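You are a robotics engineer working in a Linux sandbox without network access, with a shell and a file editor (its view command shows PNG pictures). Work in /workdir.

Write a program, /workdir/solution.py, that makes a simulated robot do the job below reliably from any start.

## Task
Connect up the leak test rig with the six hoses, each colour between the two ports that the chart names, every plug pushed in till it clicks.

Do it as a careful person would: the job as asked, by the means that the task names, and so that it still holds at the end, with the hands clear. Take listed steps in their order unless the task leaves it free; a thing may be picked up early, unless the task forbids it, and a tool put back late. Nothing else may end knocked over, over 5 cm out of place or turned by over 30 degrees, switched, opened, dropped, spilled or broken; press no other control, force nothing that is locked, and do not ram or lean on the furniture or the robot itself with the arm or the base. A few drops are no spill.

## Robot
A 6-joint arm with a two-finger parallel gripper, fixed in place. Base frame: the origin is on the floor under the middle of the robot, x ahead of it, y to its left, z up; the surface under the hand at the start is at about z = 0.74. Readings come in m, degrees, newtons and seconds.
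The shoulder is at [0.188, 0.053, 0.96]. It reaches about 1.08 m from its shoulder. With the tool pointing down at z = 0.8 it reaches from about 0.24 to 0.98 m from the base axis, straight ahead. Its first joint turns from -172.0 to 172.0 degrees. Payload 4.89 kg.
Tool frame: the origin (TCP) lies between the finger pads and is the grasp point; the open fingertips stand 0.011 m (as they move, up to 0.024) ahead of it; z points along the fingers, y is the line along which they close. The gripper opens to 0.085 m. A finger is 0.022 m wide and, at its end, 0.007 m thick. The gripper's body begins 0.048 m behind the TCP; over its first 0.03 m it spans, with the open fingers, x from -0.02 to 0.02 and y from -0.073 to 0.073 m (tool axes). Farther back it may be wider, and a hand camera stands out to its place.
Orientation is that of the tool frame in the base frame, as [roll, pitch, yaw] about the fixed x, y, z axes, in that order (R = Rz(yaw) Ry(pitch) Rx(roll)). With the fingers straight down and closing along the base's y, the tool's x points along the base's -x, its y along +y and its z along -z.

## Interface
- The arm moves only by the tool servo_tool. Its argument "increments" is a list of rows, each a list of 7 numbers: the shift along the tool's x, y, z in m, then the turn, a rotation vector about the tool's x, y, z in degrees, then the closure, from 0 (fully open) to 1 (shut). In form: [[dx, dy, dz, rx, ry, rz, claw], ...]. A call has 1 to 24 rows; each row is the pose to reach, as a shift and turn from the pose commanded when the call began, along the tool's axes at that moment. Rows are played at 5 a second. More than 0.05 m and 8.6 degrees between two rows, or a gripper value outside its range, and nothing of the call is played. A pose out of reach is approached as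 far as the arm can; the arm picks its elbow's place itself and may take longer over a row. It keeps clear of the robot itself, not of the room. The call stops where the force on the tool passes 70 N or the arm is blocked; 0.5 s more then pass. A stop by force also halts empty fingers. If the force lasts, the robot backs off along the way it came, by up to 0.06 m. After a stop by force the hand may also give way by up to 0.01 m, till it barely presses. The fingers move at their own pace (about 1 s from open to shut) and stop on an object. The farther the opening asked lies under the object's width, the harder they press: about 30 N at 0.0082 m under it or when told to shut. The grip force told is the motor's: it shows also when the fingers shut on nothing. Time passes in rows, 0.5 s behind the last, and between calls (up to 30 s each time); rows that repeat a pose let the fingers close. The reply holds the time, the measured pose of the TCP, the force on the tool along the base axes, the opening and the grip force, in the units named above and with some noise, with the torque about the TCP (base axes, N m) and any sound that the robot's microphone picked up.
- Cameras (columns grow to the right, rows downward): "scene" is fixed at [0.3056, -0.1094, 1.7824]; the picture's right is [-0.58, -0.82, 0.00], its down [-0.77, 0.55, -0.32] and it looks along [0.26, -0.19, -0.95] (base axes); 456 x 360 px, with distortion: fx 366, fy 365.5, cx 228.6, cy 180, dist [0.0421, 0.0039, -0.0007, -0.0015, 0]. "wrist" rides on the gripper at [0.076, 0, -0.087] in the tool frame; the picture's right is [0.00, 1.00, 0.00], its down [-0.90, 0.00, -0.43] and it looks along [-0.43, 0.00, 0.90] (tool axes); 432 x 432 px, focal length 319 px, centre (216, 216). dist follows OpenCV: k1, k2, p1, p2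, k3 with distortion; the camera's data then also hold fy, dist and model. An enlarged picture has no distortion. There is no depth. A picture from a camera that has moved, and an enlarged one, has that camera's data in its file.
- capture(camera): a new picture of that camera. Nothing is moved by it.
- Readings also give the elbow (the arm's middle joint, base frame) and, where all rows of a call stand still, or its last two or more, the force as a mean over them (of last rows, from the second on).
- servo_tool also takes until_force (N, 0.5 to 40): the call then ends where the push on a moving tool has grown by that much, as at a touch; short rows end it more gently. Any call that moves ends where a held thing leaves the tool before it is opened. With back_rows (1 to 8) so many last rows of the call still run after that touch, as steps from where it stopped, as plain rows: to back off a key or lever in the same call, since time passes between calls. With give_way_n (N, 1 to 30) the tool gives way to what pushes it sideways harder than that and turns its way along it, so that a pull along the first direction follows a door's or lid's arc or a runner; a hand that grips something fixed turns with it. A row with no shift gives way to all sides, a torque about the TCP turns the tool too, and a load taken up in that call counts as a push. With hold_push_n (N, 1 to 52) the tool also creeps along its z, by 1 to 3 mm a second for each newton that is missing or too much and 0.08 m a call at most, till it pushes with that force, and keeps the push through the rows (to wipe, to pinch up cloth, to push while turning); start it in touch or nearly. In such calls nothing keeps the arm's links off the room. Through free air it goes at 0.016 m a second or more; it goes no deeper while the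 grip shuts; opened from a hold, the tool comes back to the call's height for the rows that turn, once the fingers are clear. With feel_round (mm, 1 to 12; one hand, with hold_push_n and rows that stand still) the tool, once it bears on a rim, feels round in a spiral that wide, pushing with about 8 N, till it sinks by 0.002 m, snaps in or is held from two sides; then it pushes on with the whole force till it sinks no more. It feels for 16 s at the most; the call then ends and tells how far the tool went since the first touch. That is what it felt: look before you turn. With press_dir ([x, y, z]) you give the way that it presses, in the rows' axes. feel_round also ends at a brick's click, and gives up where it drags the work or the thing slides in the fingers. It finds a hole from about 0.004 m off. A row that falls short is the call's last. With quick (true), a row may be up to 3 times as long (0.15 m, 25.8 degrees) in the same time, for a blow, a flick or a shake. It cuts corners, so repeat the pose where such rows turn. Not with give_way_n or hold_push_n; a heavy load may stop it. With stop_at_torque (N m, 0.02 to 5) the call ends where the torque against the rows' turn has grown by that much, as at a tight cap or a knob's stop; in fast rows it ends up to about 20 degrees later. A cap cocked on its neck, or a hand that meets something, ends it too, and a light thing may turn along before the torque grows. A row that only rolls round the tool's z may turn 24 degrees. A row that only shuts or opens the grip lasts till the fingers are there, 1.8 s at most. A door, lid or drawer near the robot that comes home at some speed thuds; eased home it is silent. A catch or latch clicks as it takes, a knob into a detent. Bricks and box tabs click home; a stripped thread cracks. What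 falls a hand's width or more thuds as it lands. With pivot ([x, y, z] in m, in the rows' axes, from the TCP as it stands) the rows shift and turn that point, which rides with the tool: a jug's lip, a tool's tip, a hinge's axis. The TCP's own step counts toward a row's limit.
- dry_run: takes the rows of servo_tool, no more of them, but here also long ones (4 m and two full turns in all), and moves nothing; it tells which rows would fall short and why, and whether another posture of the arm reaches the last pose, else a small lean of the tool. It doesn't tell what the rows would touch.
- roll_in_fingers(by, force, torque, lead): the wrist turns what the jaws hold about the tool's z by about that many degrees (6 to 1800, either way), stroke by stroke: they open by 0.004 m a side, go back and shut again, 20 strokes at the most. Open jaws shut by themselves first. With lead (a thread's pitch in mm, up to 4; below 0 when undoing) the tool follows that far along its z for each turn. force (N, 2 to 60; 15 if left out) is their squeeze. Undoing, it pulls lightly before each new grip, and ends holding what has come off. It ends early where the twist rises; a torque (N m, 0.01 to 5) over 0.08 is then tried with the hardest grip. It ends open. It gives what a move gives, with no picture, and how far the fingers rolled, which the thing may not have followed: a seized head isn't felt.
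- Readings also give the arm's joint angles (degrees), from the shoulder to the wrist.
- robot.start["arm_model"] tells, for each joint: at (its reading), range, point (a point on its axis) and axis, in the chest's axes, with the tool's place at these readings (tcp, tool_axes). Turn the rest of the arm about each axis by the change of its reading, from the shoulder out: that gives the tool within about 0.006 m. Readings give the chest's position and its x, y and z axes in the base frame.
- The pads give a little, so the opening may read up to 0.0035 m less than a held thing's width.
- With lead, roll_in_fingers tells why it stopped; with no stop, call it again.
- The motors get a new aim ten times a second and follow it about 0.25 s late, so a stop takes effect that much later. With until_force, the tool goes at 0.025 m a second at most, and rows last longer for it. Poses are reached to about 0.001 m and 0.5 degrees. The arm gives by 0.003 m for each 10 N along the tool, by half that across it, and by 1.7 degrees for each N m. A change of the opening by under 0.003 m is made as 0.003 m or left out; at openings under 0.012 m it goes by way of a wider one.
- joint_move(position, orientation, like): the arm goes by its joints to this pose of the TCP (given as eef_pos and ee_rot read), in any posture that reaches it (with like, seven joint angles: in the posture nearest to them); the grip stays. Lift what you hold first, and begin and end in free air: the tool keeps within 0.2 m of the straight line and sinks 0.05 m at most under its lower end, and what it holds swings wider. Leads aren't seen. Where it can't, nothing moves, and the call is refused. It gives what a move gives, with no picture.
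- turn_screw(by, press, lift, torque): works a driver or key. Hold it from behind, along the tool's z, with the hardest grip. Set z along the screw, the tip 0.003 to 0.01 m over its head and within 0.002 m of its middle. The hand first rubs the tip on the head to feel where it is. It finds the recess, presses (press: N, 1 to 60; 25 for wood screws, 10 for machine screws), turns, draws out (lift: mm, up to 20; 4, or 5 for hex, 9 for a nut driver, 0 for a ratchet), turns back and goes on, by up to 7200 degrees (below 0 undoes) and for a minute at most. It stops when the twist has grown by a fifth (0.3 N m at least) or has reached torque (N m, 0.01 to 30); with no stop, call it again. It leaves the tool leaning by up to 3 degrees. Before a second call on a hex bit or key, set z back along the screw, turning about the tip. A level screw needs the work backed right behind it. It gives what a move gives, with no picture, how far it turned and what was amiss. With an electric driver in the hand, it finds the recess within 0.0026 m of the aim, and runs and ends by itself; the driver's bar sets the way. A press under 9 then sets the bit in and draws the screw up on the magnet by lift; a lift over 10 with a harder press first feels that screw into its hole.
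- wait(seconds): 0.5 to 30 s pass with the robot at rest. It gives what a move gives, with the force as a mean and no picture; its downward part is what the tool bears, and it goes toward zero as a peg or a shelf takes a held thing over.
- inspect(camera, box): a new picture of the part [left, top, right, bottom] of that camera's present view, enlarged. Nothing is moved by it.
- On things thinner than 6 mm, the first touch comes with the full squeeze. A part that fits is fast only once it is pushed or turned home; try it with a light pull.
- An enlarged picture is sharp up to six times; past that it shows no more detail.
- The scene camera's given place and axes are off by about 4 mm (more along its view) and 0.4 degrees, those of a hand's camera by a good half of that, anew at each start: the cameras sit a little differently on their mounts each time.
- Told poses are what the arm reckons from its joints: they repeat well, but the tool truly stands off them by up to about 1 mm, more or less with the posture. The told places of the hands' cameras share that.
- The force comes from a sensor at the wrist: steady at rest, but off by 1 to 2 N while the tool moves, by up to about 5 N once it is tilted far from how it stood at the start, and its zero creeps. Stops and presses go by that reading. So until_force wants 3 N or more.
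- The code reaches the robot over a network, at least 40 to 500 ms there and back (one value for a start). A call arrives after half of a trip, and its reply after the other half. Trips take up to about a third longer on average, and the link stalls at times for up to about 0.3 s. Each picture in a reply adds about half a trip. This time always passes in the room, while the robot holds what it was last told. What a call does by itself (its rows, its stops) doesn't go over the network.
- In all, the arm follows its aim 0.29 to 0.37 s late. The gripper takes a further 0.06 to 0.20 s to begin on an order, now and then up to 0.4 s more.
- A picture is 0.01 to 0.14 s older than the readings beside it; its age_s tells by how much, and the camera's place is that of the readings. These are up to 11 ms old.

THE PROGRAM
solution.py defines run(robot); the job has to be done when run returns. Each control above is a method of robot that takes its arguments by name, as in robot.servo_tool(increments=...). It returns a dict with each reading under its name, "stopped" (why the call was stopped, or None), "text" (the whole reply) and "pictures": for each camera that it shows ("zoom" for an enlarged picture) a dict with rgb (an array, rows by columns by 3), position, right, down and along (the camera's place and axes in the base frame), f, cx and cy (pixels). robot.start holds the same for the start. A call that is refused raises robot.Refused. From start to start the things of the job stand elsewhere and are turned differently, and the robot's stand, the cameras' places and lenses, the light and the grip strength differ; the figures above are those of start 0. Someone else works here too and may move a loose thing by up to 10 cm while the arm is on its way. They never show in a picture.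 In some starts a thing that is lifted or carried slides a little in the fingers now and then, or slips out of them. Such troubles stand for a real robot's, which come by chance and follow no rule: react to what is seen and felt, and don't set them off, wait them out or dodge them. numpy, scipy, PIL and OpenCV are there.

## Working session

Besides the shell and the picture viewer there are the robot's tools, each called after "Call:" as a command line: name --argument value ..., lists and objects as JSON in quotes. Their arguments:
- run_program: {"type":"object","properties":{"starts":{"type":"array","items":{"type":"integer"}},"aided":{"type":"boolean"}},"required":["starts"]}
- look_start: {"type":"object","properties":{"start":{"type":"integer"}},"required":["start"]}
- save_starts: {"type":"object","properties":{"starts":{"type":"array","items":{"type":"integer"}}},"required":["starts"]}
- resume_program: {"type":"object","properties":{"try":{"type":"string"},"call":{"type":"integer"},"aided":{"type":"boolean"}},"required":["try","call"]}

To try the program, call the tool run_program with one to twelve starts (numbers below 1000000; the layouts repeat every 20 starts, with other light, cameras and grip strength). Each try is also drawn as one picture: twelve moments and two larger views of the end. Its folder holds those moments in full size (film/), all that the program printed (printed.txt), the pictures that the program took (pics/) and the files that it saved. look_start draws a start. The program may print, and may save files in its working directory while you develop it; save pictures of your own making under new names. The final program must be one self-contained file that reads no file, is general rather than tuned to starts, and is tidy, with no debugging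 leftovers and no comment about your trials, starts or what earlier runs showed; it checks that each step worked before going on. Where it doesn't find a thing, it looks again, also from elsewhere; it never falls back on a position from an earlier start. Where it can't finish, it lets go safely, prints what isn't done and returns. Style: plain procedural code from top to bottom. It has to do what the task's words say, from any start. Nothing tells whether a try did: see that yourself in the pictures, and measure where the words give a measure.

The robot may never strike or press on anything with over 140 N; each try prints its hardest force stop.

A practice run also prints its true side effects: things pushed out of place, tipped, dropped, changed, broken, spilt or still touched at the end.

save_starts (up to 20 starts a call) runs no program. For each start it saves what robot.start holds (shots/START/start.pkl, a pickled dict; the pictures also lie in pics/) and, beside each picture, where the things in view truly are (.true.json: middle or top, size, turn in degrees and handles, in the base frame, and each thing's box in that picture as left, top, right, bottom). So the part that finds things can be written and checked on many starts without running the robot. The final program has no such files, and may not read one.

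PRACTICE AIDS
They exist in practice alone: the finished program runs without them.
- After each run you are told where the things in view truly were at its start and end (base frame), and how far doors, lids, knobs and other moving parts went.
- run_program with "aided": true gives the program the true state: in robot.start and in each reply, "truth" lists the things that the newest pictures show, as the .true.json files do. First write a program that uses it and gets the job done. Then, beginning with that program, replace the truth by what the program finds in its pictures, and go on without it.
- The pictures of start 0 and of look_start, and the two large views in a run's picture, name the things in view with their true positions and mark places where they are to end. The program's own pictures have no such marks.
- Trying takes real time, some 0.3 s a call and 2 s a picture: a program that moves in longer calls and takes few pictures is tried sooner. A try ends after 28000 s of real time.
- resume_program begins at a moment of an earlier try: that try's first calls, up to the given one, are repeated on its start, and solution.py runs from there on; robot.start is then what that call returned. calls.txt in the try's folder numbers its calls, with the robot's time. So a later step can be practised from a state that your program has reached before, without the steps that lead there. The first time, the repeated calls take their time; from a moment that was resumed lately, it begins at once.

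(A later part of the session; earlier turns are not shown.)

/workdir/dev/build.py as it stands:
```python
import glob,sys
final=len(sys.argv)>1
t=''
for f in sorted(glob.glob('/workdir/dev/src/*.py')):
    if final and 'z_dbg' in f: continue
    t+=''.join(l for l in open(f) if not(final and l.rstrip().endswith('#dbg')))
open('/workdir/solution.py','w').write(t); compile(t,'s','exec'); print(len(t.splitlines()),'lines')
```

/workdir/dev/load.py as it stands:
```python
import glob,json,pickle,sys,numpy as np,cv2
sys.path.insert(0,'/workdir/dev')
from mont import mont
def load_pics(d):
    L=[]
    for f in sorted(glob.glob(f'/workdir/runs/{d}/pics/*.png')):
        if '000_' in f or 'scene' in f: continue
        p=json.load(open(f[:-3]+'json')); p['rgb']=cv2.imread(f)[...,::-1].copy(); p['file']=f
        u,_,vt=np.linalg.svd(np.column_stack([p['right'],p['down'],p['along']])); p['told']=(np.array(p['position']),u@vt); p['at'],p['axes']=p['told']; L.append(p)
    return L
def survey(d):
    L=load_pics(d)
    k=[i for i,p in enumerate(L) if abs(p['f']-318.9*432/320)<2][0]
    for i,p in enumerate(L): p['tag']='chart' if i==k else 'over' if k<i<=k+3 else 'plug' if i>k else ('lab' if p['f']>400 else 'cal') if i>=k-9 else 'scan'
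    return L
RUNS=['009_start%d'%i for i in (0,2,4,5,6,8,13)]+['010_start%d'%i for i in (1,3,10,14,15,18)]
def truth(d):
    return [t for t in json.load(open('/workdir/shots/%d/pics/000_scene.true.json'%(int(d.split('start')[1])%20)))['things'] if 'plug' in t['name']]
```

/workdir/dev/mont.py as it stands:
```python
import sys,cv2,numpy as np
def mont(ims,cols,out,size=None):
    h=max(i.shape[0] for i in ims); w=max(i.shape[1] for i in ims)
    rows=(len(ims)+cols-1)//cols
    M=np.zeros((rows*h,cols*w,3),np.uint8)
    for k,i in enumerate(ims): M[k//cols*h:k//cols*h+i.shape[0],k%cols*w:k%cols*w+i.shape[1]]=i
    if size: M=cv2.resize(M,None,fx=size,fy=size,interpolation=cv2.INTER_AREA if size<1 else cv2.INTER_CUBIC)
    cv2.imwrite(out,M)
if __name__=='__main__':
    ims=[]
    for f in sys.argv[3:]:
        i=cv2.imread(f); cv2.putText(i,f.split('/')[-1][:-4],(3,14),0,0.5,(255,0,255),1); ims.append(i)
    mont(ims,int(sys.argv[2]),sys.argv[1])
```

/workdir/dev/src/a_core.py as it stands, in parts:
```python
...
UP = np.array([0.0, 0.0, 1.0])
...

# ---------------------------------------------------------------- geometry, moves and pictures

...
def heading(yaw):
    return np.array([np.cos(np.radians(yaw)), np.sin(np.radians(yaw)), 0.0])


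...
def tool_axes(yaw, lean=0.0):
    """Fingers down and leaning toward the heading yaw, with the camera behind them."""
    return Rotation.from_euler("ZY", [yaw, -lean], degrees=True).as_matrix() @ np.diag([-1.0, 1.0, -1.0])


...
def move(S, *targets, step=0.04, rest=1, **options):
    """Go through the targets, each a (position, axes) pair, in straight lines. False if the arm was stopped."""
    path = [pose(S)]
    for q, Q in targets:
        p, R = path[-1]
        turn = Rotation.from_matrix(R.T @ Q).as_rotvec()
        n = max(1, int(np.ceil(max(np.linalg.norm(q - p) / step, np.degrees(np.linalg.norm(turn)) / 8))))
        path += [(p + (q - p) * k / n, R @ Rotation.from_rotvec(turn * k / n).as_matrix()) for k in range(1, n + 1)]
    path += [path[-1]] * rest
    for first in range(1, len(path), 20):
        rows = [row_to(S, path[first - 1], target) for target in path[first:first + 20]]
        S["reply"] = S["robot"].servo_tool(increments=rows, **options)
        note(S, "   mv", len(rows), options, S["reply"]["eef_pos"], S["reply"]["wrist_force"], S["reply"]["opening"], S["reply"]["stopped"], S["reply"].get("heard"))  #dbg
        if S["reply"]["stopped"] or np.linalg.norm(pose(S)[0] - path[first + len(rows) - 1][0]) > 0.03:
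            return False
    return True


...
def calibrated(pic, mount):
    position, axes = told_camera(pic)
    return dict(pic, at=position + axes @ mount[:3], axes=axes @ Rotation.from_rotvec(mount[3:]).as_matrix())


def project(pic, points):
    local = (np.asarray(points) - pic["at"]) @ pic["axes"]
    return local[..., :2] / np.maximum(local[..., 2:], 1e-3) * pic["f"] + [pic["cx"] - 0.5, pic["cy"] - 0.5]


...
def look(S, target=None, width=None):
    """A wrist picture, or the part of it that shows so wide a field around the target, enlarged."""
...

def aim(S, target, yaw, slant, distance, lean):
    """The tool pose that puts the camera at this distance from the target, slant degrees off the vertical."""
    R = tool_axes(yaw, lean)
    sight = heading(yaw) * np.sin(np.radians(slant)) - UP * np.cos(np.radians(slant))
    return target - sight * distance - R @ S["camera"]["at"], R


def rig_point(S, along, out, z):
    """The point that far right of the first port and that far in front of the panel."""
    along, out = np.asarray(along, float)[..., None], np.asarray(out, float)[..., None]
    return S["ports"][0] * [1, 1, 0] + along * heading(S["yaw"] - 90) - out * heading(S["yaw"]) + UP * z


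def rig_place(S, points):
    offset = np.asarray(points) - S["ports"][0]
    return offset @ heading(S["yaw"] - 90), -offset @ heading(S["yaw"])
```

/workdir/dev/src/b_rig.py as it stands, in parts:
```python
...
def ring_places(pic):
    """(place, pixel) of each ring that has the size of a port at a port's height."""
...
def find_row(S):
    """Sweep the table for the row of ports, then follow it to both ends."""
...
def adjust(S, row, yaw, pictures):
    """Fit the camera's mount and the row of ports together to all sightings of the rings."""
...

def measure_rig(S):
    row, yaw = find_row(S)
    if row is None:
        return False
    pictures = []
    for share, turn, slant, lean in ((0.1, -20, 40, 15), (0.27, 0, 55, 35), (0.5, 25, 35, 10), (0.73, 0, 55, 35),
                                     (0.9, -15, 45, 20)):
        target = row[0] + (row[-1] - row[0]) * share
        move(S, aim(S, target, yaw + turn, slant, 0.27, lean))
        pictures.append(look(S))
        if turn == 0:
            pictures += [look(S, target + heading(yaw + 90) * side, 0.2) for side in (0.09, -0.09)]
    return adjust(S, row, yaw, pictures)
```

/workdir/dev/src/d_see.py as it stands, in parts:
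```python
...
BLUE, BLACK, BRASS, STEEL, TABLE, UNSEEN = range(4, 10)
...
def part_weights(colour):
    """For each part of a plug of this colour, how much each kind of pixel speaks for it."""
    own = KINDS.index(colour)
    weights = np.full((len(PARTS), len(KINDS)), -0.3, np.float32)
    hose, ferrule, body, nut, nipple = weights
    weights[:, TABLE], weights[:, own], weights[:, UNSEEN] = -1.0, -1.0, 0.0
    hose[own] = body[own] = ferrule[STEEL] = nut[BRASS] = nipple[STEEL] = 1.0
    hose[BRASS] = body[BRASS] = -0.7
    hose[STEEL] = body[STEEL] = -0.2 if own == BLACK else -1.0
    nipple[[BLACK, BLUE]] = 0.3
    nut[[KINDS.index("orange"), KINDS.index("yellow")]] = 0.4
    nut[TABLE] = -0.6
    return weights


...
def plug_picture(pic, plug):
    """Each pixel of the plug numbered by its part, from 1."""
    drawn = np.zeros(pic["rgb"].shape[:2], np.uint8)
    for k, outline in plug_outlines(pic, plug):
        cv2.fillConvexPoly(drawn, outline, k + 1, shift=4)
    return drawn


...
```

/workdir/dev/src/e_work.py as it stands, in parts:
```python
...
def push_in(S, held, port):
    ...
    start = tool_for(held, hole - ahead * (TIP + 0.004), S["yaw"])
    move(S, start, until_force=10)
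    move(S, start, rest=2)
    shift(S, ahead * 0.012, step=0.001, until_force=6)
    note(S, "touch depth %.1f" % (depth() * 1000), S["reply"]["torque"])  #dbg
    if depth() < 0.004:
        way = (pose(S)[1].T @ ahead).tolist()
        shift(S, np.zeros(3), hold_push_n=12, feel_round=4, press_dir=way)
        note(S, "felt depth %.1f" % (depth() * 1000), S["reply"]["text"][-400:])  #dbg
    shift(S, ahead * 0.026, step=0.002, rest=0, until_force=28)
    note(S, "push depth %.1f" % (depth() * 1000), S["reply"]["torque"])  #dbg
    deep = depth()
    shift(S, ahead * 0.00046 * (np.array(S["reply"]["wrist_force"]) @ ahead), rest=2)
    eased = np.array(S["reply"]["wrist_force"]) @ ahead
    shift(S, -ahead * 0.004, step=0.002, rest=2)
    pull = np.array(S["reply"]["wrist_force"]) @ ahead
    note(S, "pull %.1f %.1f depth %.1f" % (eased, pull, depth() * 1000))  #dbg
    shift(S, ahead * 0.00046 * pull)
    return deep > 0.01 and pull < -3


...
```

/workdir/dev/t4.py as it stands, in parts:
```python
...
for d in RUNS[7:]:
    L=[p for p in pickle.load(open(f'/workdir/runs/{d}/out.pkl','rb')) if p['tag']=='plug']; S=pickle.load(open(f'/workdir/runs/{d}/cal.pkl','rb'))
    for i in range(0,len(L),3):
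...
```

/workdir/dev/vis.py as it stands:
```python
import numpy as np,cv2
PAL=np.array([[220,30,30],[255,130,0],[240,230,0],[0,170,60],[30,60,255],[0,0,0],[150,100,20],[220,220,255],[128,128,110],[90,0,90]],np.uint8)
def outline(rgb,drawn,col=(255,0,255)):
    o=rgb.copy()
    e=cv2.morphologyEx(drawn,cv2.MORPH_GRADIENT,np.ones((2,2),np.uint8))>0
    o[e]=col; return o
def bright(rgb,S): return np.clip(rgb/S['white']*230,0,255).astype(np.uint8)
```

```bash
cd /workdir; grep -E "adjust" runs/011_start0/log.txt; grep -E "CHOSE|hand |rings|depth|close .* s|survey " runs/011_start0/log.txt | grep -v keep| cut -c1-110 | grep -v "survey " | sed -n 8,75p; grep -c snap runs/011_start0/log.txt; python3 -c "
import pickle; print(pickle.load(open('runs/009_start0/cal.pkl','rb')))" | head -3
```

```text
  26.5 adjust 33 0.229 [-0.815 -2.89  -1.454  0.977 -1.19   0.218] [0.722 0.022 0.777] -0.042 0.539
 102.2 pull 2.1 9.0 depth 11.3
 126.9 CHOSE red 3
 140.3 close red 0.90/0.90 s0.093 d0.045 z0.7440 yaw17 pitch0.0 roll0
 165.2 hand 0.85 [ 3.421  3.    -3.021] 1.500 1.000 0.000
 165.2 rings [ 0.304 -0.606]
 172.6 touch depth 3.6 [-0.13, 0.0, -0.03]
 175.9 felt depth 9.5 2, 0.0, 107.6, 150.8, 84.5, -24.4]
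 178.8 push depth 17.5 [-0.15, -0.02, -0.03]
 182.3 pull 2.5 9.0 depth 15.2
 207.6 CHOSE red 3
 223.6 close red 0.90/0.89 s0.156 d0.103 z0.7450 yaw-3 pitch-3.0 roll56
 248.1 hand 0.80 [ 3.06   2.998 -1.246] 2.500 0.000 56.000
 248.1 rings [ 0.393 -0.431]
 255.7 touch depth 5.9 [-0.16, -0.11, -0.03]
 258.8 push depth 14.3 [-0.23, 0.03, -0.05]
 262.4 pull -1.1 9.4 depth 13.9
 287.6 CHOSE black 9
 304.3 close black 0.88/0.87 s0.457 d0.090 z0.7425 yaw4 pitch0.0 roll-38
 328.6 hand 0.66 [-0.192  2.5    0.16 ] 0.000 0.000 -2.000
 328.6 rings [ 0.783 -0.761]
 335.9 touch depth 2.9 [-0.21, 0.04, -0.07]
 340.7 felt depth 7.2 0, 84.2, 137.1, 80.2, -46.9]
 343.4 push depth 13.8 [-0.22, 0.15, -0.07]
 346.9 pull 2.3 9.3 depth 12.2
 372.2 CHOSE green 7
 387.9 close green 0.90/0.89 s0.252 d0.139 z0.7432 yaw-24 pitch-0.5 roll0
 438.5 hand 0.75 [ 1.085  2.751 -0.473] 0.000 0.500 0.000
 438.5 rings [ 0.545 -0.734]
 445.9 touch depth 3.8 [-0.23, 0.15, -0.07]
 463.7 felt depth 7.5 e: [-7.0, 1.45, 0.08]
 465.9 push depth 10.6 [-0.2, -0.14, -0.04]
 469.5 pull 2.3 -2.0 depth 4.9
 494.0 CHOSE yellow 4
 508.7 close yellow 0.91/0.91 s0.366 d0.048 z0.7438 yaw24 pitch-0.5 roll-2
 562.9 hand 0.82 [ 3.005  2.981 -2.822] 3.000 0.000 0.000
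 562.9 rings [ 0.393 -0.911]
 570.3 touch depth 3.5 [-0.24, 0.14, -0.03]
 573.5 felt depth 8.9 , 0.0, 104.8, 147.7, 84.7, -28.5]
 576.4 push depth 16.9 [-0.18, 0.15, -0.06]
 579.9 pull -2.8 9.1 depth 15.7
 604.9 CHOSE orange 8
 620.8 close orange 0.93/0.92 s0.567 d0.139 z0.7440 yaw21 pitch-1.0 roll0
 674.3 hand 0.75 [ 2.341  2.994 -1.863] 2.000 1.000 0.000
 674.3 rings [ 0.257 -0.744]
 681.3 touch depth 2.8 [-0.1, 0.15, 0.08]
 684.6 felt depth 8.9 , 90.7, 140.3, 81.8, -41.3]
 687.6 push depth 17.5 [-0.19, 0.21, -0.03]
 691.1 pull -0.1 9.4 depth 16.7
 715.9 CHOSE orange 8
 732.3 close orange 0.92/0.92 s0.385 d0.104 z0.7440 yaw1 pitch-0.5 roll62
 756.6 hand 0.78 [ 5.666  3.003 -3.239] 3.000 2.000 62.000
 756.6 rings [-0.013 -0.388]
 763.8 touch depth 3.0 [-0.15, 0.06, 0.0]
 769.7 felt depth 9.5  89.1, 137.3, 84.0, -40.6]
 772.6 push depth 17.0 [-0.25, 0.17, -0.01]
 776.1 pull 1.0 9.5 depth 15.2
 801.2 CHOSE orange 10
 819.8 close orange 0.92/0.92 s0.482 d0.102 z0.7440 yaw-13 pitch-0.5 roll0
 844.0 hand 0.76 [ 1.084  2.75  -0.472] 0.500 1.000 2.000
 844.0 rings [ 0.38 -0.69]
 851.3 touch depth 2.6 [-0.17, 0.15, 0.0]
 861.1 felt depth 7.3 , 0.0, 77.4, 134.7, 81.6, -49.8]
 863.3 push depth 8.5 [-0.19, 0.23, 0.02]
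 866.8 pull -0.2 3.6 depth 6.1
 891.0 CHOSE orange 8
 909.7 close orange 0.91/0.91 s0.416 d0.094 z0.7445 yaw6 pitch-0.5 roll0
 934.1 hand 0.76 [ 2.533  2.752 -2.027] 2.000 0.500 0.000
 934.1 rings [ 0.422 -0.506]
17
{'mount': array([-3.36261475e-03,  8.04101045e-04, -3.91543052e-03,  4.07627682e-03,
       -7.60885880e-05,  6.79940743e-04]), 'ports': array([[ 0.72097473,  0.0192095 ,  0.78140753],
       [ 0.72087376, -0.03886942,  0.78140753],
```

```bash
cd /workdir/dev; cat > lib.py <<'E'
import glob,pickle,sys,os
sys.path.insert(0,'/workdir/dev')
for f in sorted(glob.glob('/workdir/dev/src/*.py')):
    if 'z_dbg' not in f: exec(compile(open(f).read(),f,'exec'))
from vis import *
from mont import mont
np.set_printoptions(precision=4,suppress=True,linewidth=200)
def note(*a,**k): pass
keep=note
def rundir(d): return d if os.path.isdir(d) else '/workdir/runs/'+d
def kept(d):
    L=[]
    with open(rundir(d)+'/keep.pkl','rb') as o:
        while True:
            try: k=pickle.load(o)
            except EOFError: break
            L.append(k)
    return L
def dec(k):
    k['pictures']=[dict(p,rgb=cv2.imdecode(p['rgb'],1),kinds=None if p['kinds'] is None else cv2.imdecode(p['kinds'],0)) if p['rgb'].ndim<3 else p for p in k['pictures']]
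    k['S']['reply']=k['reply']
    return k
def tiles(k,kinds=False,draw=True):
    out=[]
    for p in dec(k)['pictures']:
        im=bright(p['rgb'],k['S']) if not kinds else PAL[p['kinds']]
        for q in k.get('plugs',[]) if draw else []: im=outline(im,plug_picture(p,q))
        im=np.ascontiguousarray(im[::-1,::-1,::-1]); cv2.putText(im,'%d %s'%(k['n'],k['tag']),(3,420),0,0.6,(0,0,255),2); out.append(im)
    return out
E
cat > v.py <<'E'
# v.py run cols scale sel[,sel] [k]   sel = tag or number or a-b
from lib import *
ims=[]
for d in sys.argv[1].split(','):
  for k in kept(d):
    for s in sys.argv[4].split(','):
        if s==k['tag'] or s==str(k['n']) or ('-' in s and int(s.split('-')[0])<=k['n']<=int(s.split('-')[1])):
            ims+=tiles(k,draw='n' not in sys.argv[5:])
            if 'k' in sys.argv[5:]: ims+=tiles(k,True)
mont(ims[:48],int(sys.argv[2]),'/workdir/pics/a.png',float(sys.argv[3]))
E
python3 v.py 011_start0 4 0.75 4,8,12,16,20,24 k
```

```text
(no output)
```

View /workdir/pics/a.png

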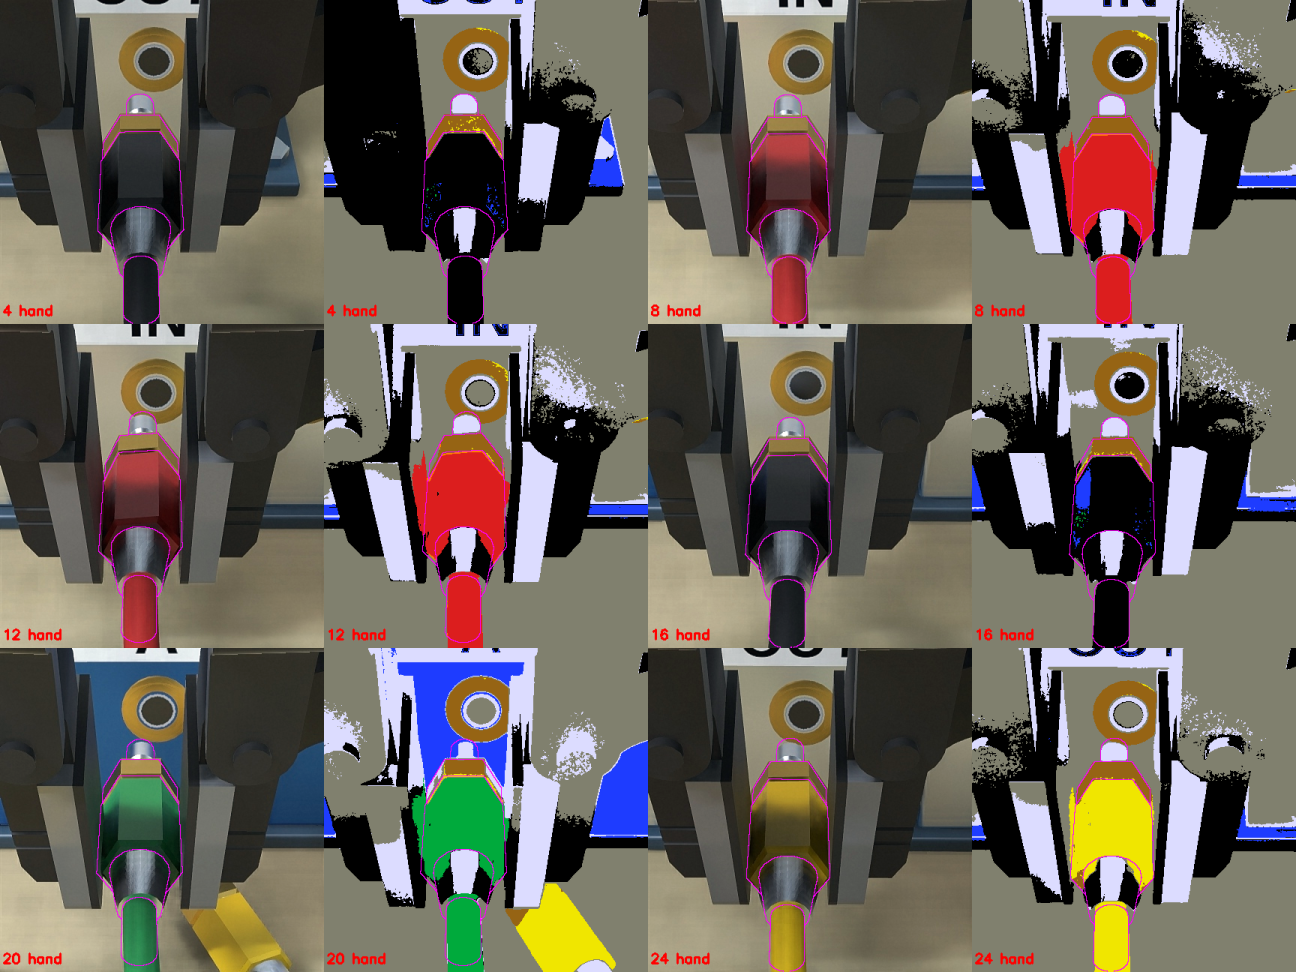

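```bash
cd /workdir/dev; cat > t5.py <<'E'
from lib import *
import load
def note(S,*a): print(*[np.round(x,4) if not isinstance(x,str) else x for x in a])
import json
def lp(d,n):
    L=[]
    for f in sorted(glob.glob(f'/workdir/runs/{d}/pics/*.png'))[:n+2]:
        if '000_' in f: continue
        p=json.load(open(f[:-3]+'json')); p['rgb']=cv2.imread(f)[...,::-1].copy(); p['file']=f; L.append(calibrated(p,np.zeros(6)))
    return L
L=lp('011_start0',14)
for p in L: print(p['file'][-14:],len(ring_places(p)),round(p['f']),np.round(p['position'],3),p.get('age_s'), np.mean([q for q,_ in ring_places(p)],0) if ring_places(p) else '')
S=dec(kept('011_start0')[0])['S']
row=S['ports'].copy(); row[:,2]=0.78
adjust({},row,S['yaw'],L[:-2]); adjust({},row,S['yaw'],L[-11:-2]);adjust({},row,S['yaw'],L[1:-2])
L=[calibrated(p,np.zeros(6)) for p in load.survey('009_start0') if p['tag'] in('scan','cal','lab')]
for p in L: print(p['file'][-14:],len(ring_places(p)),round(p['f']),np.round(p['position'],3),p.get('age_s'), np.mean([q for q,_ in ring_places(p)],0) if ring_places(p) else '')
adjust({},row,S['yaw'],L); adjust({},row,S['yaw'],L[-9:])
E
python3 t5.py
```

```text
s/002_zoom.png 7 615 [ 0.351 -0.179  1.048] 0.051 [ 0.725  -0.3751  0.78  ]
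/004_wrist.png 8 319 [ 0.495 -0.18   0.972] 0.025 [ 0.7233 -0.201   0.78  ]
/007_wrist.png 3 319 [ 0.495 -0.569  0.973] 0.029 [ 0.723  -0.4711  0.78  ]
/009_wrist.png 5 319 [0.493 0.013 0.972] 0.052 [ 0.7237 -0.077   0.78  ]
/012_wrist.png 2 319 [0.56  0.028 0.987] 0.039 [ 0.7238 -0.0551  0.78  ]
/014_wrist.png 6 319 [ 0.503 -0.125  0.935] 0.029 [ 0.7235 -0.1537  0.78  ]
s/015_zoom.png 3 615 [ 0.503 -0.125  0.935] 0.02 [ 0.7234 -0.0289  0.78  ]
s/016_zoom.png 4 615 [ 0.503 -0.125  0.935] 0.025 [ 0.7235 -0.2031  0.78  ]
/019_wrist.png 0 319 [ 0.585 -0.314  1.001] 0.039 
/021_wrist.png 7 319 [ 0.504 -0.373  0.936] 0.026 [ 0.7233 -0.3731  0.78  ]
s/022_zoom.png 4 621 [ 0.504 -0.373  0.936] 0.025 [ 0.7234 -0.2999  0.78  ]
s/023_zoom.png 3 621 [ 0.504 -0.373  0.936] 0.026 [ 0.7233 -0.4707  0.78  ]
/026_wrist.png 4 319 [ 0.54  -0.415  0.97 ] 0.035 [ 0.7233 -0.4349  0.78  ]
s/028_zoom.png 0 433 [ 0.417 -0.248  1.142] 0.023 
s/002_zoom.png 7 638 [ 0.351 -0.179  1.048] 0.051 [ 0.7251 -0.3751  0.78  ]
/004_wrist.png 7 319 [ 0.495 -0.179  0.973] 0.025 [ 0.7234 -0.1782  0.78  ]
/007_wrist.png 3 319 [ 0.496 -0.569  0.973] 0.029 [ 0.7228 -0.471   0.78  ]
/009_wrist.png 5 319 [0.492 0.014 0.972] 0.028 [ 0.7239 -0.0772  0.78  ]
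/012_wrist.png 2 319 [0.561 0.033 0.987] 0.052 [ 0.7235 -0.0551  0.78  ]
/014_wrist.png 6 319 [ 0.504 -0.125  0.937] 0.051 [ 0.7239 -0.1538  0.78  ]
s/015_zoom.png 4 638 [ 0.503 -0.125  0.937] 0.04 [ 0.7238 -0.2034  0.78  ]
s/016_zoom.png 3 638 [ 0.503 -0.125  0.937] 0.022 [ 0.7239 -0.0291  0.78  ]
/019_wrist.png 0 319 [ 0.585 -0.313  1.001] 0.036 
/021_wrist.png 7 319 [ 0.504 -0.371  0.936] 0.043 [ 0.7235 -0.373   0.78  ]
s/022_zoom.png 3 638 [ 0.504 -0.371  0.936] 0.045 [ 0.7235 -0.4706  0.78  ]
s/023_zoom.png 4 638 [ 0.504 -0.371  0.936] 0.033 [ 0.7235 -0.2997  0.78  ]
/026_wrist.png 5 319 [ 0.54  -0.418  0.972] 0.039 [ 0.723  -0.4204  0.78  ]
```

```bash
cd /workdir/dev; python3 - <<'E'
import re
def sub(f,a,b):
    t=open(f).read(); assert t.count(a)==1,(f,a,t.count(a)); open(f,'w').write(t.replace(a,b))
t=open('src/b_rig.py').read()
t=t[:t.index('def measure_rig')]+'''def measure_rig(S):
    row, yaw = find_row(S)
    if row is None:
        return False
    pictures = []
    for share in (0.22, 0.78):
        target = row[0] + (row[-1] - row[0]) * share
        for turn, slant, lean, roll in ((-30, 55, 35, 0), (0, 52, 15, -25), (0, 58, 40, 25), (30, 55, 25, 0)):
            move(S, aim(S, target, yaw + turn, slant, 0.27, lean, roll))
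            pictures += [look(S, target + heading(yaw + 90) * side, 0.18) for side in (0.07, -0.07)]
    keep(S, "cal", pictures=pictures, row=row, yaw=yaw)  #dbg
    return adjust(S, row, yaw, pictures)
'''
open('src/b_rig.py','w').write(t)
sub('src/a_core.py','''def aim(S, target, yaw, slant, distance, lean):
    """The tool pose that puts the camera at this distance from the target, slant degrees off the vertical."""
    R = tool_axes(yaw, lean)
    sight = heading(yaw) * np.sin(np.radians(slant)) - UP * np.cos(np.radians(slant))
''','''def aim(S, target, yaw, slant, distance, lean, roll=0.0):
    """The tool pose that puts the camera at this distance from the target, slant degrees off the vertical."""
    sight = heading(yaw) * np.sin(np.radians(slant)) - UP * np.cos(np.radians(slant))
    R = Rotation.from_rotvec(sight * roll, degrees=True).as_matrix() @ tool_axes(yaw, lean)
''')
sub('src/a_core.py','S["reply"]["stopped"], S["reply"].get("heard"))','(S["reply"]["stopped"] or "")[:50], S["reply"].get("heard", ""))')
sub('src/e_work.py','pull < -3','pull > 3')
sub('src/e_work.py','''S["reply"]["text"][-400:])''','''S["reply"].get("the tool went since the first touch"))''')
sub('src/d_see.py','''    nipple[[BLACK, BLUE]] = 0.3
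''','''    nipple[[BLACK, BLUE]] = 0.3
    ferrule[BLACK] = max(ferrule[BLACK], -0.3) + 0.6
''')
E
cat > ed.py <<'E'
def sub(f,a,b):
    f='/workdir/dev/src/'+f
    t=open(f).read(); assert t.count(a)==1,(f,a,t.count(a)); open(f,'w').write(t.replace(a,b))
def func(f,name,new):
    import re
    f='/workdir/dev/src/'+f
    t=open(f).read(); i=t.index('\ndef '+name+'(')+1
    m=re.search(r'\n\n\n(?=\S)',t[i:]); j=i+m.start()+1 if m else len(t)
    open(f,'w').write(t[:i]+new.strip('\n')+'\n'+t[j:])
E
python3 build.py
```

```text
762 lines
```

Call:
run_program --starts '[0,8,14,15]'

```text
start 0: the program ran to its end; ended at 1391 s after 632 calls; force stops 0; side effects: none; picture: runs/012_start0/film.png
truly, at the start (base frame, m): red hose middle [0.57, -0.072, 0.744]; red hose plug middle [0.662, -0.011, 0.747], turned -73.0 degrees; red hose plug middle [0.681, -0.072, 0.747], turned -73.0 degrees; yellow hose middle [0.568, -0.357, 0.744]; yellow hose plug middle [0.653, -0.286, 0.747], turned -67.0 degrees; yellow hose plug middle [0.678, -0.344, 0.747], turned -67.0 degrees; blue hose middle [0.549, 0.024, 0.744]; blue hose plug middle [0.624, 0.105, 0.747], turned -60.0 degrees; blue hose plug middle [0.656, 0.05, 0.747], turned -60.0 degrees; green hose middle [0.504, -0.162, 0.744]; green hose plug middle [0.613, -0.176, 0.747], turned -114.0 degrees; green hose plug middle [0.587, -0.234, 0.747], turned -114.0 degrees; orange hose middle [0.51, -0.62, 0.744]; orange hose plug middle [0.587, -0.541, 0.747], turned -61.0 degrees; orange hose plug middle [0.617, -0.597, 0.747], turned -61.0 degrees; black hose middle [0.58, -0.486, 0.744]
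truly, at the end (base frame, m): red hose middle [0.607, -0.057, 0.763]; red hose plug middle [0.707, 0.019, 0.78], turned -88.0 degrees; red hose plug middle [0.707, -0.134, 0.779], turned -91.0 degrees; yellow hose middle [0.583, -0.134, 0.761]; yellow hose plug middle [0.587, -0.234, 0.749], turned 32.0 degrees; yellow hose plug middle [0.707, -0.172, 0.78], turned 89.0 degrees; blue hose middle [0.615, -0.182, 0.768]; blue hose plug middle [0.707, -0.078, 0.78], turned -87.0 degrees; blue hose plug middle [0.707, -0.288, 0.78], turned -92.0 degrees; green hose middle [0.605, -0.286, 0.764]; green hose plug middle [0.707, -0.231, 0.779], turned -91.0 degrees; green hose plug middle [0.707, -0.327, 0.78], turned -90.0 degrees; orange hose middle [0.592, -0.457, 0.757]; orange hose plug middle [0.678, -0.381, 0.748], turned -67.0 degrees; orange hose plug middle [0.707, -0.481, 0.78], turned -90.0 degrees; black hose middle [0.58, -0.486, 0.744]
8 {'yellow': 2, 'blue': 1, 'orange': 9}

start 8: the program ran to its end; ended at 1039 s after 604 calls; force stops 0; side effects: none; picture: runs/012_start8/film.png
truly, at the start (base frame, m): red hose middle [0.592, 0.126, 0.746]; red hose plug middle [0.683, 0.183, 0.747], turned -74.0 degrees; red hose plug middle [0.699, 0.143, 0.747], turned -66.0 degrees; yellow hose middle [0.618, -0.064, 0.744]; yellow hose plug middle [0.722, -0.029, 0.747], turned -88.0 degrees; yellow hose plug middle [0.724, -0.093, 0.747], turned -88.0 degrees; blue hose middle [0.511, 0.21, 0.744]; blue hose plug middle [0.609, 0.255, 0.747], turned -82.0 degrees; blue hose plug middle [0.618, 0.21, 0.747], turned -73.0 degrees; green hose middle [0.608, 0.08, 0.746]; green hose plug middle [0.708, 0.043, 0.748], turned -126.0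 degrees; green hose plug middle [0.687, 0.009, 0.747], turned -116.0 degrees; orange hose middle [0.508, -0.207, 0.745]; orange hose plug middle [0.615, -0.176, 0.747], turned -90.0 degrees; orange hose plug middle [0.612, -0.241, 0.748], turned -91.0 degrees; black hose middle [0.623, -0.221, 0.744]
truly, at the end (base frame, m): red hose middle [0.657, 0.193, 0.764]; red hose plug middle [0.756, 0.269, 0.78], turned -89.0 degrees; red hose plug middle [0.757, 0.115, 0.78], turned -90.0 degrees; yellow hose middle [0.63, -0.063, 0.744]; yellow hose plug middle [0.737, -0.074, 0.747], turned -111.0 degrees; yellow hose plug middle [0.727, -0.095, 0.747], turned -90.0 degrees; blue hose middle [0.664, 0.067, 0.77]; blue hose plug middle [0.756, 0.172, 0.78], turned -88.0 degrees; blue hose plug middle [0.757, -0.038, 0.78], turned -93.0 degrees; green hose middle [0.653, -0.028, 0.763]; green hose plug middle [0.756, 0.019, 0.78], turned -89.0 degrees; green hose plug middle [0.757, -0.076, 0.779], turned -91.0 degrees; orange hose middle [0.653, -0.173, 0.766]; orange hose plug middle [0.757, -0.115, 0.779], turned -90.0 degrees; orange hose plug middle [0.755, -0.231, 0.78], turned -91.0 degrees; black hose middle [0.653, -0.219, 0.763]
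10 {'red': 1, 'yellow': 9}

start 14: the program ran to its end; ended at 1359 s after 601 calls; force stops 0; side effects: none; picture: runs/012_start14/film.png
truly, at the start (base frame, m): red hose middle [0.692, -0.118, 0.744]; red hose plug middle [0.766, -0.037, 0.747], turned -59.0 degrees; red hose plug middle [0.795, -0.081, 0.747], turned -54.0 degrees; yellow hose middle [0.666, -0.297, 0.744]; yellow hose plug middle [0.769, -0.255, 0.747], turned -84.0 degrees; yellow hose plug middle [0.774, -0.323, 0.747], turned -87.0 degrees; blue hose middle [0.729, 0.029, 0.744]; blue hose plug middle [0.831, 0.069, 0.747], turned -85.0 degrees; blue hose plug middle [0.836, 0.006, 0.747], turned -85.0 degrees; green hose middle [0.714, -0.262, 0.749]; green hose plug middle [0.816, -0.314, 0.747], turned 80.0 degrees; green hose plug middle [0.822, -0.228, 0.747], turned 90.0 degrees; orange hose middle [0.624, -0.529, 0.744]; orange hose plug middle [0.735, -0.525, 0.747], turned -105.0 degrees; orange hose plug middle [0.718, -0.587, 0.747], turned -105.0 degrees; black hose middle [0.627, -0.429, 0.744]
truly, at the end (base frame, m): red hose middle [0.757, -0.059, 0.763]; red hose plug middle [0.856, 0.019, 0.78], turned -89.0 degrees; red hose plug middle [0.857, -0.135, 0.779], turned -90.0 degrees; yellow hose middle [0.754, -0.104, 0.765]; yellow hose plug middle [0.857, -0.039, 0.78], turned -89.0 degrees; yellow hose plug middle [0.855, -0.173, 0.78], turned -91.0 degrees; blue hose middle [0.761, -0.178, 0.771]; blue hose plug middle [0.857, -0.078, 0.78], turned -88.0 degrees; blue hose plug middle [0.851, -0.287, 0.781], turned -96.0 degrees; green hose middle [0.753, -0.278, 0.77]; green hose plug middle [0.857, -0.327, 0.78], turned 90.0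 degrees; green hose plug middle [0.857, -0.231, 0.78], turned 91.0 degrees; orange hose middle [0.754, -0.424, 0.764]; orange hose plug middle [0.857, -0.365, 0.779], turned -91.0 degrees; orange hose plug middle [0.856, -0.481, 0.78], turned -90.0 degrees; black hose middle [0.626, -0.418, 0.744]
10 {'green': 1, 'black': 9}

start 15: the program ran to its end; ended at 1145 s after 546 calls; force stops 0; side effects: none; picture: runs/012_start15/film.png
truly, at the start (base frame, m): red hose middle [0.564, -0.059, 0.744]; red hose plug middle [0.671, -0.069, 0.747], turned -112.0 degrees; red hose plug middle [0.658, -0.114, 0.747], turned -104.0 degrees; yellow hose middle [0.583, -0.371, 0.747]; yellow hose plug middle [0.667, -0.299, 0.747], turned -66.0 degrees; yellow hose plug middle [0.692, -0.359, 0.748], turned -67.0 degrees; blue hose middle [0.49, 0.116, 0.746]; blue hose plug middle [0.591, 0.098, 0.749], turned 90.0 degrees; blue hose plug middle [0.576, 0.069, 0.747], turned 50.0 degrees; green hose middle [0.495, -0.203, 0.744]; green hose plug middle [0.601, -0.175, 0.747], turned -92.0 degrees; green hose plug middle [0.599, -0.238, 0.747], turned -92.0 degrees; orange hose middle [0.557, -0.557, 0.744]; orange hose plug middle [0.667, -0.547, 0.747], turned -102.0 degrees; orange hose plug middle [0.653, -0.61, 0.747], turned -102.0 degrees; black hose middle [0.539, -0.39, 0.746]
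truly, at the end (base frame, m): red hose middle [0.606, -0.059, 0.767]; red hose plug middle [0.706, 0.019, 0.78], turned -88.0 degrees; red hose plug middle [0.707, -0.134, 0.78], turned -92.0 degrees; yellow hose middle [0.606, -0.106, 0.765]; yellow hose plug middle [0.707, -0.039, 0.78], turned -90.0 degrees; yellow hose plug middle [0.707, -0.173, 0.78], turned -90.0 degrees; blue hose middle [0.606, -0.058, 0.778]; blue hose plug middle [0.707, -0.077, 0.78], turned 90.0 degrees; blue hose plug middle [0.691, -0.107, 0.78], turned 47.0 degrees; green hose middle [0.602, -0.278, 0.766]; green hose plug middle [0.706, -0.231, 0.78], turned -90.0 degrees; green hose plug middle [0.705, -0.326, 0.78], turned -92.0 degrees; orange hose middle [0.602, -0.427, 0.763]; orange hose plug middle [0.7, -0.365, 0.778], turned -91.0 degrees; orange hose plug middle [0.707, -0.481, 0.78], turned -90.0 degrees; black hose middle [0.58, -0.351, 0.744]
9 {'green': 4, 'orange': 1, 'blue': 6}
```

```bash
cd /workdir; cat > dev/sm.py <<'E'
# one line per attempt
import sys,re
for d in sys.argv[1].split(','):
    print('==',d); cur=''; prev=''; n=0
    def flush():
        global cur,prev
        if cur and ('-f' not in sys.argv or 'FAIL' in cur or '!' in cur): print(cur)
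        cur=''
    for l in open(f'/workdir/runs/{d}/log.txt'):
        w=l.split(); k=w[1]; r=' '.join(w[2:])
        if k=='adjust': print('adjust',r)
        elif k=='keep': n=w[2]
        elif k=='CHOSE': flush(); cur='#%s %s:'%(n,r)
        elif k=='close': cur+=' '+' '.join(w[3:])
        elif k=='grip': cur+=' c'+w[3]
        elif k=='down' and float(re.findall(r'-?[\d.]+',r)[2])>1.5: cur+=' !down'+re.findall(r'-?[\d.]+',r)[2]
        elif k=='hand': x=[float(v) for v in re.findall(r'-?[\d.]+(?:e-\d+)?',r)]; cur+=' | h%.2f(%.1f,%.1f,%.1f,p%.0f)'%tuple(x[:5])
        elif k=='rings' and not r: cur+=' noring'
        elif k in('touch','felt','push'): cur+=' %s%s'%(k[0],w[3])
        elif k=='pull': cur+=' pull%s'%w[3]
        elif k=='mv':
            if 'snap' in l: cur+=' S'
            if 'pop' in l: cur+=' !POP'
            if 'thud' in l: cur+=' !thud'
            if 'stopped' in l and ("'until_force': 10" in l or "'until_force'" not in l) and 'feel' not in l: cur+=' !stop:'+l[l.index('stopped'):].strip()[15:45]
        elif k.isupper(): cur+=' '+k+(' '+r if k!='FAILED' else '')
    flush()
E
python3 dev/sm.py 012_start0,012_start15
```

```text
== 012_start0
adjust 50 0.718 [-3.239 0.19 -2.752 2.241 -0.664 0.399] [0.721 0.019 0.781] -0.098 0.538
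#2 red 0: 0.90/0.88 s0.032 d0.062 z0.7458 yaw17 pitch0.0 roll4 c0.000 c0.000 | h0.83(1.7,0.5,-0.8,p1) t3.1 f9.1 S p20.5 pull7.8
#6 red 3: 0.91/0.89 s0.088 d0.041 z0.7465 yaw-18 pitch0.5 roll-20 c0.000 c0.000 | h0.86(2.9,0.6,-2.4,p1) t2.9 f11.2 S p18.2 pull9.1
#10 yellow 4: 0.91/0.90 s0.366 d0.046 z0.7465 yaw24 pitch0.0 roll-2 c0.000 c0.000 | h0.87(4.6,0.1,-4.0,p2) t4.7 p6.1 pull-0.3 FAILED
#14 green 7: 0.83/0.83 s0.244 d0.140 z0.7457 yaw-56 pitch1.0 roll0 c0.000 c0.000 | h0.80(2.5,0.8,-0.8,p2) t4.1 S p19.7 pull7.1
#18 green 5: 0.91/0.91 s0.211 d0.101 z0.7473 yaw51 pitch-1.0 roll-12 c0.000 c0.000 | h0.83(1.8,0.8,-1.3,p1) t3.9 f10.4 S p15.7 pull9.2
#22 blue 2: 0.93/0.92 s-0.083 d0.101 z0.7468 yaw30 pitch0.0 roll2 c0.000 c0.000 | h0.87(2.9,0.6,-2.4,p2) t4.7 S p17.4 pull9.6
#26 blue 6: 0.82/0.77 s0.182 d0.240 z0.7465 yaw-102 pitch-3.0 roll-46 c0.083 c0.049 | h0.78(4.9,0.1,-3.1,p3) t4.6 p6.0 pull0.6 FAILED !thud
#30 blue 6: 0.88/0.87 s0.277 d0.119 z0.7530 yaw-55 pitch-9.0 roll16 c0.150 c0.159 | h0.81(3.4,0.3,-4.6,p4) t5.5 S p14.7 pull8.8
#34 orange 10: 0.93/0.91 s0.619 d0.106 z0.7473 yaw28 pitch-0.5 roll-2 c0.000 c0.000 | h0.85(3.5,0.6,-2.9,p2) t3.9 f10.5 S p18.6 pull9.1
#38 orange 8: 0.91/0.86 s0.367 d0.107 z0.7475 yaw52 pitch-1.5 roll48 c0.000 c0.000 | h0.79(4.0,0.6,-4.1,p3) t4.5 p5.4 pull0.2 FAILED
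#42 orange 8: 0.88/0.83 s0.402 d0.046 z0.7485 yaw23 pitch-0.5 roll-10 c0.329 c0.286 !down12.325 FAILED
#45 orange 8: 0.90/0.85 s0.402 d0.046 z0.7480 yaw23 pitch-1.0 roll-12 c0.330 c0.313 !down8.357 FAILED
#48 orange 8: 0.90/0.84 s0.402 d0.046 z0.7475 yaw22 pitch-0.5 roll50 c0.346 c0.295 !down8.789 FAILED
#51 orange 8: 0.89/0.83 s0.402 d0.046 z0.7470 yaw23 pitch0.0 roll30 c0.338 c0.295 !down8.842 FAILED
#54 orange 8: 0.88/0.83 s0.402 d0.046 z0.7475 yaw22 pitch0.0 roll30 c0.338 c0.312 !down13.262 FAILED
#57 orange 8: 0.89/0.85 s0.402 d0.046 z0.7478 yaw23 pitch-1.0 roll-12 c0.338 c0.321 !down12.914 FAILED
#60 orange 8: 0.89/0.84 s0.402 d0.046 z0.7480 yaw23 pitch-1.0 roll-12 c0.346 c0.338 !down12.673 FAILED
#63 orange 8: 0.89/0.85 s0.402 d0.046 z0.7478 yaw22 pitch-0.5 roll-12 c0.346 c0.313 !down8.75 FAILED
#66 yellow 4: 0.91/0.90 s0.211 d0.211 z0.7480 yaw-8 pitch-4.5 roll34 c0.355 c0.252 | h0.90(1.3,0.6,-2.8,p4) t3.1 f11.1 S p18.1 pull8.7
#70 yellow 1: 0.52/0.39 s0.249 d0.135 z0.7472 yaw-59 pitch3.0 roll78 c0.068 c0.009 FAILED
== 012_start15
adjust 50 0.519 [ 1.24 -1.398 -4.956 0.775 -2.129 -0.322] [0.719 0.02 0.781] 0.069 0.538
#2 red 3: 0.87/0.87 s0.132 d0.068 z0.7475 yaw-14 pitch-0.5 roll0 c0.000 c0.000 | h0.85(0.9,1.2,-0.2,p0) t4.4 S p15.2 pull9.0
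#6 red 0: 0.87/0.86 s0.089 d0.034 z0.7477 yaw4 pitch0.5 roll38 c0.000 c0.000 | h0.82(3.3,1.4,-1.9,p1) t6.5 S p16.9 pull9.3
#10 green 5: 0.89/0.88 s0.193 d0.124 z0.7478 yaw-2 pitch0.0 roll0 c0.000 c0.000 | h0.88(3.1,1.2,-1.7,p1) t2.6 f10.4 S p16.5 pull9.5
#14 green 7: 0.83/0.83 s0.298 d0.034 z0.7477 yaw6 pitch0.5 roll20 c0.395 c0.378 !down12.892 FAILED
#17 green 7: 0.84/0.83 s0.298 d0.034 z0.7482 yaw6 pitch2.0 roll2 c0.387 c0.370 !down12.942 FAILED
#20 green 7: 0.84/0.83 s0.298 d0.034 z0.7480 yaw6 pitch1.0 roll8 c0.387 c0.378 !down12.539 FAILED
#23 green 7: 0.84/0.83 s0.298 d0.034 z0.7478 yaw6 pitch1.5 roll6 c0.413 c0.404 !down13.29 FAILED
#26 yellow 4: 0.85/0.84 s0.380 d0.033 z0.7490 yaw23 pitch-4.0 roll24 c0.000 c0.000 | h0.81(2.6,1.2,-4.2,p3) t4.1 S p15.4 pull8.9
#30 yellow 1: 0.78/0.75 s0.057 d0.131 z0.7482 yaw58 pitch-1.5 roll44 c0.141 c0.090 | h0.64(2.4,1.5,-0.5,p1) noring t6.1 S p17.3 pull8.8
#34 green 7: 0.88/0.87 s0.298 d0.034 z0.7485 yaw6 pitch1.5 roll6 c0.000 c0.015 | h0.81(3.3,0.9,-2.3,p1) t3.6 f11.6 S p25.4 pull9.8
#38 orange 10: 0.90/0.90 s0.628 d0.072 z0.7472 yaw-12 pitch-1.0 roll36 c0.000 c0.000 | h0.83(1.8,1.0,-0.6,p1) t4.6 S p14.9 pull9.2
#42 orange 8: 0.86/0.83 s0.385 d0.194 z0.7488 yaw72 pitch1.5 roll24 c0.170 c0.032 | h0.74(-0.1,1.0,-0.4,p0) t2.4 f9.2 p9.4 pull-0.2 FAILED
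#46 orange 8: 0.91/0.90 s0.376 d0.100 z0.7540 yaw46 pitch-3.5 roll48 c0.255 c0.152 | h0.80(3.4,1.6,-5.1,p2) t3.7 f10.9 p12.5 pull3.6
#50 blue 2: 0.81/0.80 s-0.079 d0.134 z0.7487 yaw0 pitch8.5 roll-32 c0.389 c0.167 | h0.87(1.4,0.7,-1.0,p0) t4.9 S p15.9 pull8.8
#54 blue 6: 0.05/-0.00 s0.118 d-0.011 z0.7520 yaw-15 pitch21.0 roll80 FAILED
#56 blue 6: 0.05/0.00 s0.113 d-0.008 z0.7610 yaw-2 pitch40.0 roll172 FAILED
#58 blue 6: 0.05/0.00 s0.114 d-0.011 z0.7560 yaw-4 pitch26.5 roll76 FAILED
#60 blue 6: 0.04/-0.00 s0.118 d-0.007 z0.7620 yaw-19 pitch45.0 roll128 FAILED
#62 blue 6: 0.04/-0.00 s0.112 d-0.008 z0.7630 yaw-0 pitch42.0 roll74 FAILED
#64 blue 6: 0.05/-0.00 s0.113 d-0.008 z0.7600 yaw-3 pitch40.0 roll100 FAILED
```

```bash
cd /workdir/dev; python3 sm.py 012_start8,012_start14 -f | cut -c1-170 | awk 'NR<=6 || (NR>=13 && NR<=18)'; cat > v2.py <<'E'
# last survey of runs as a stitched top view
from lib import *
def top(k,res=0.0013):
    k=dec(k); S=k['S']; A,O=np.meshgrid(np.arange(-0.22,0.76,res),np.arange(-0.04,0.33,res)); P=rig_point(S,A,O,0.747)
    out=np.zeros(A.shape+(3,),np.uint8); best=np.full(A.shape,9.)
    for p in k['pictures']:
        px=project(p,P).astype(np.float32); im=bright(p['rgb'],S)
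        for q in k.get('plugs',[]): im=outline(im,plug_picture(p,q))
        d=np.abs(A-rig_place(S,p['at'])[0])+9*((px<0)|(px>431)).any(2); m=d<best; best[m]=d[m]
        out[m]=cv2.remap(im,px,None,cv2.INTER_LINEAR)[m]
    out=np.ascontiguousarray(out[...,::-1]); cv2.putText(out,'%d'%k['n'],(3,out.shape[0]-8),0,0.6,(0,0,255),2); return out
if __name__=='__main__':
    ims=[]
    for a in sys.argv[1].split(','):
        d,_,sel=a.partition(':'); L=[k for k in kept(d) if k['tag']=='survey']
        L=L[-1:] if not sel else L if sel=='all' else [k for k in L if str(k['n']) in sel.split('+')]
        for k in L: im=top(k); cv2.putText(im,d[4:],(60,im.shape[0]-8),0,0.6,(0,0,255),2); ims.append(im)
    mont(ims[:16],2,'/workdir/pics/a.png',float(sys.argv[2]) if len(sys.argv)>2 else None)
E
python3 v2.py 012_start0:2+6+14+26+30+42,012_start15:14+42+54,012_start8,012_start14,012_start0
```

```text
== 012_start8
adjust 48 0.363 [ 0.772 -2.844 -3.459 2.88 6.399 -3.931] [0.771 0.269 0.781] 0.030 0.538
#18 red 3: 0.88/0.87 s0.128 d0.076 z0.7465 yaw24 pitch-0.5 roll0 c0.000 c0.000 | h0.87(2.5,-0.1,-3.6,p4) t1.5 f8.6 p9.5 pull-2.4 FAILED
#34 green 7: 0.77/0.73 s0.318 d0.069 z0.7488 yaw-18 pitch1.0 roll-28 c0.271 c0.280 !down3.74 | h0.80(5.2,-0.3,-2.4,p2) t3.6 f12.3 S p17.1 pull8.5
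#46 yellow 4: 0.84/0.82 s0.363 d0.049 z0.7478 yaw0 pitch0.5 roll78 c0.611 c0.611 !down23.751 FAILED
#49 yellow 4: 0.89/0.88 s0.364 d0.049 z0.7470 yaw0 pitch0.0 roll6 c0.670 c0.654 !down22.722 FAILED
#70 yellow 4: 0.89/0.88 s0.364 d0.049 z0.7478 yaw0 pitch0.5 roll2 c0.680 c0.671 !down22.126 FAILED
== 012_start14
adjust 50 0.339 [-2.005 -0.082 -2.69 -1.156 1.686 0.897] [0.87 0.02 0.781] 0.044 0.538
#30 green 5: 0.84/0.77 s0.223 d0.081 z0.7488 yaw42 pitch-1.0 roll32 c0.000 c0.000 | h0.82(2.7,0.5,-2.2,p2) t3.0 f9.6 p9.7 pull6.4 FAILED
#46 black 9: -1.29/-1.29 s-0.194 d-0.469 z0.6800 yaw6 pitch-40.0 roll232 FAILED
#48 black 11: 0.60/0.59 s0.668 d-0.433 z0.7470 yaw70 pitch-12.0 roll0 cNone FAILED
```

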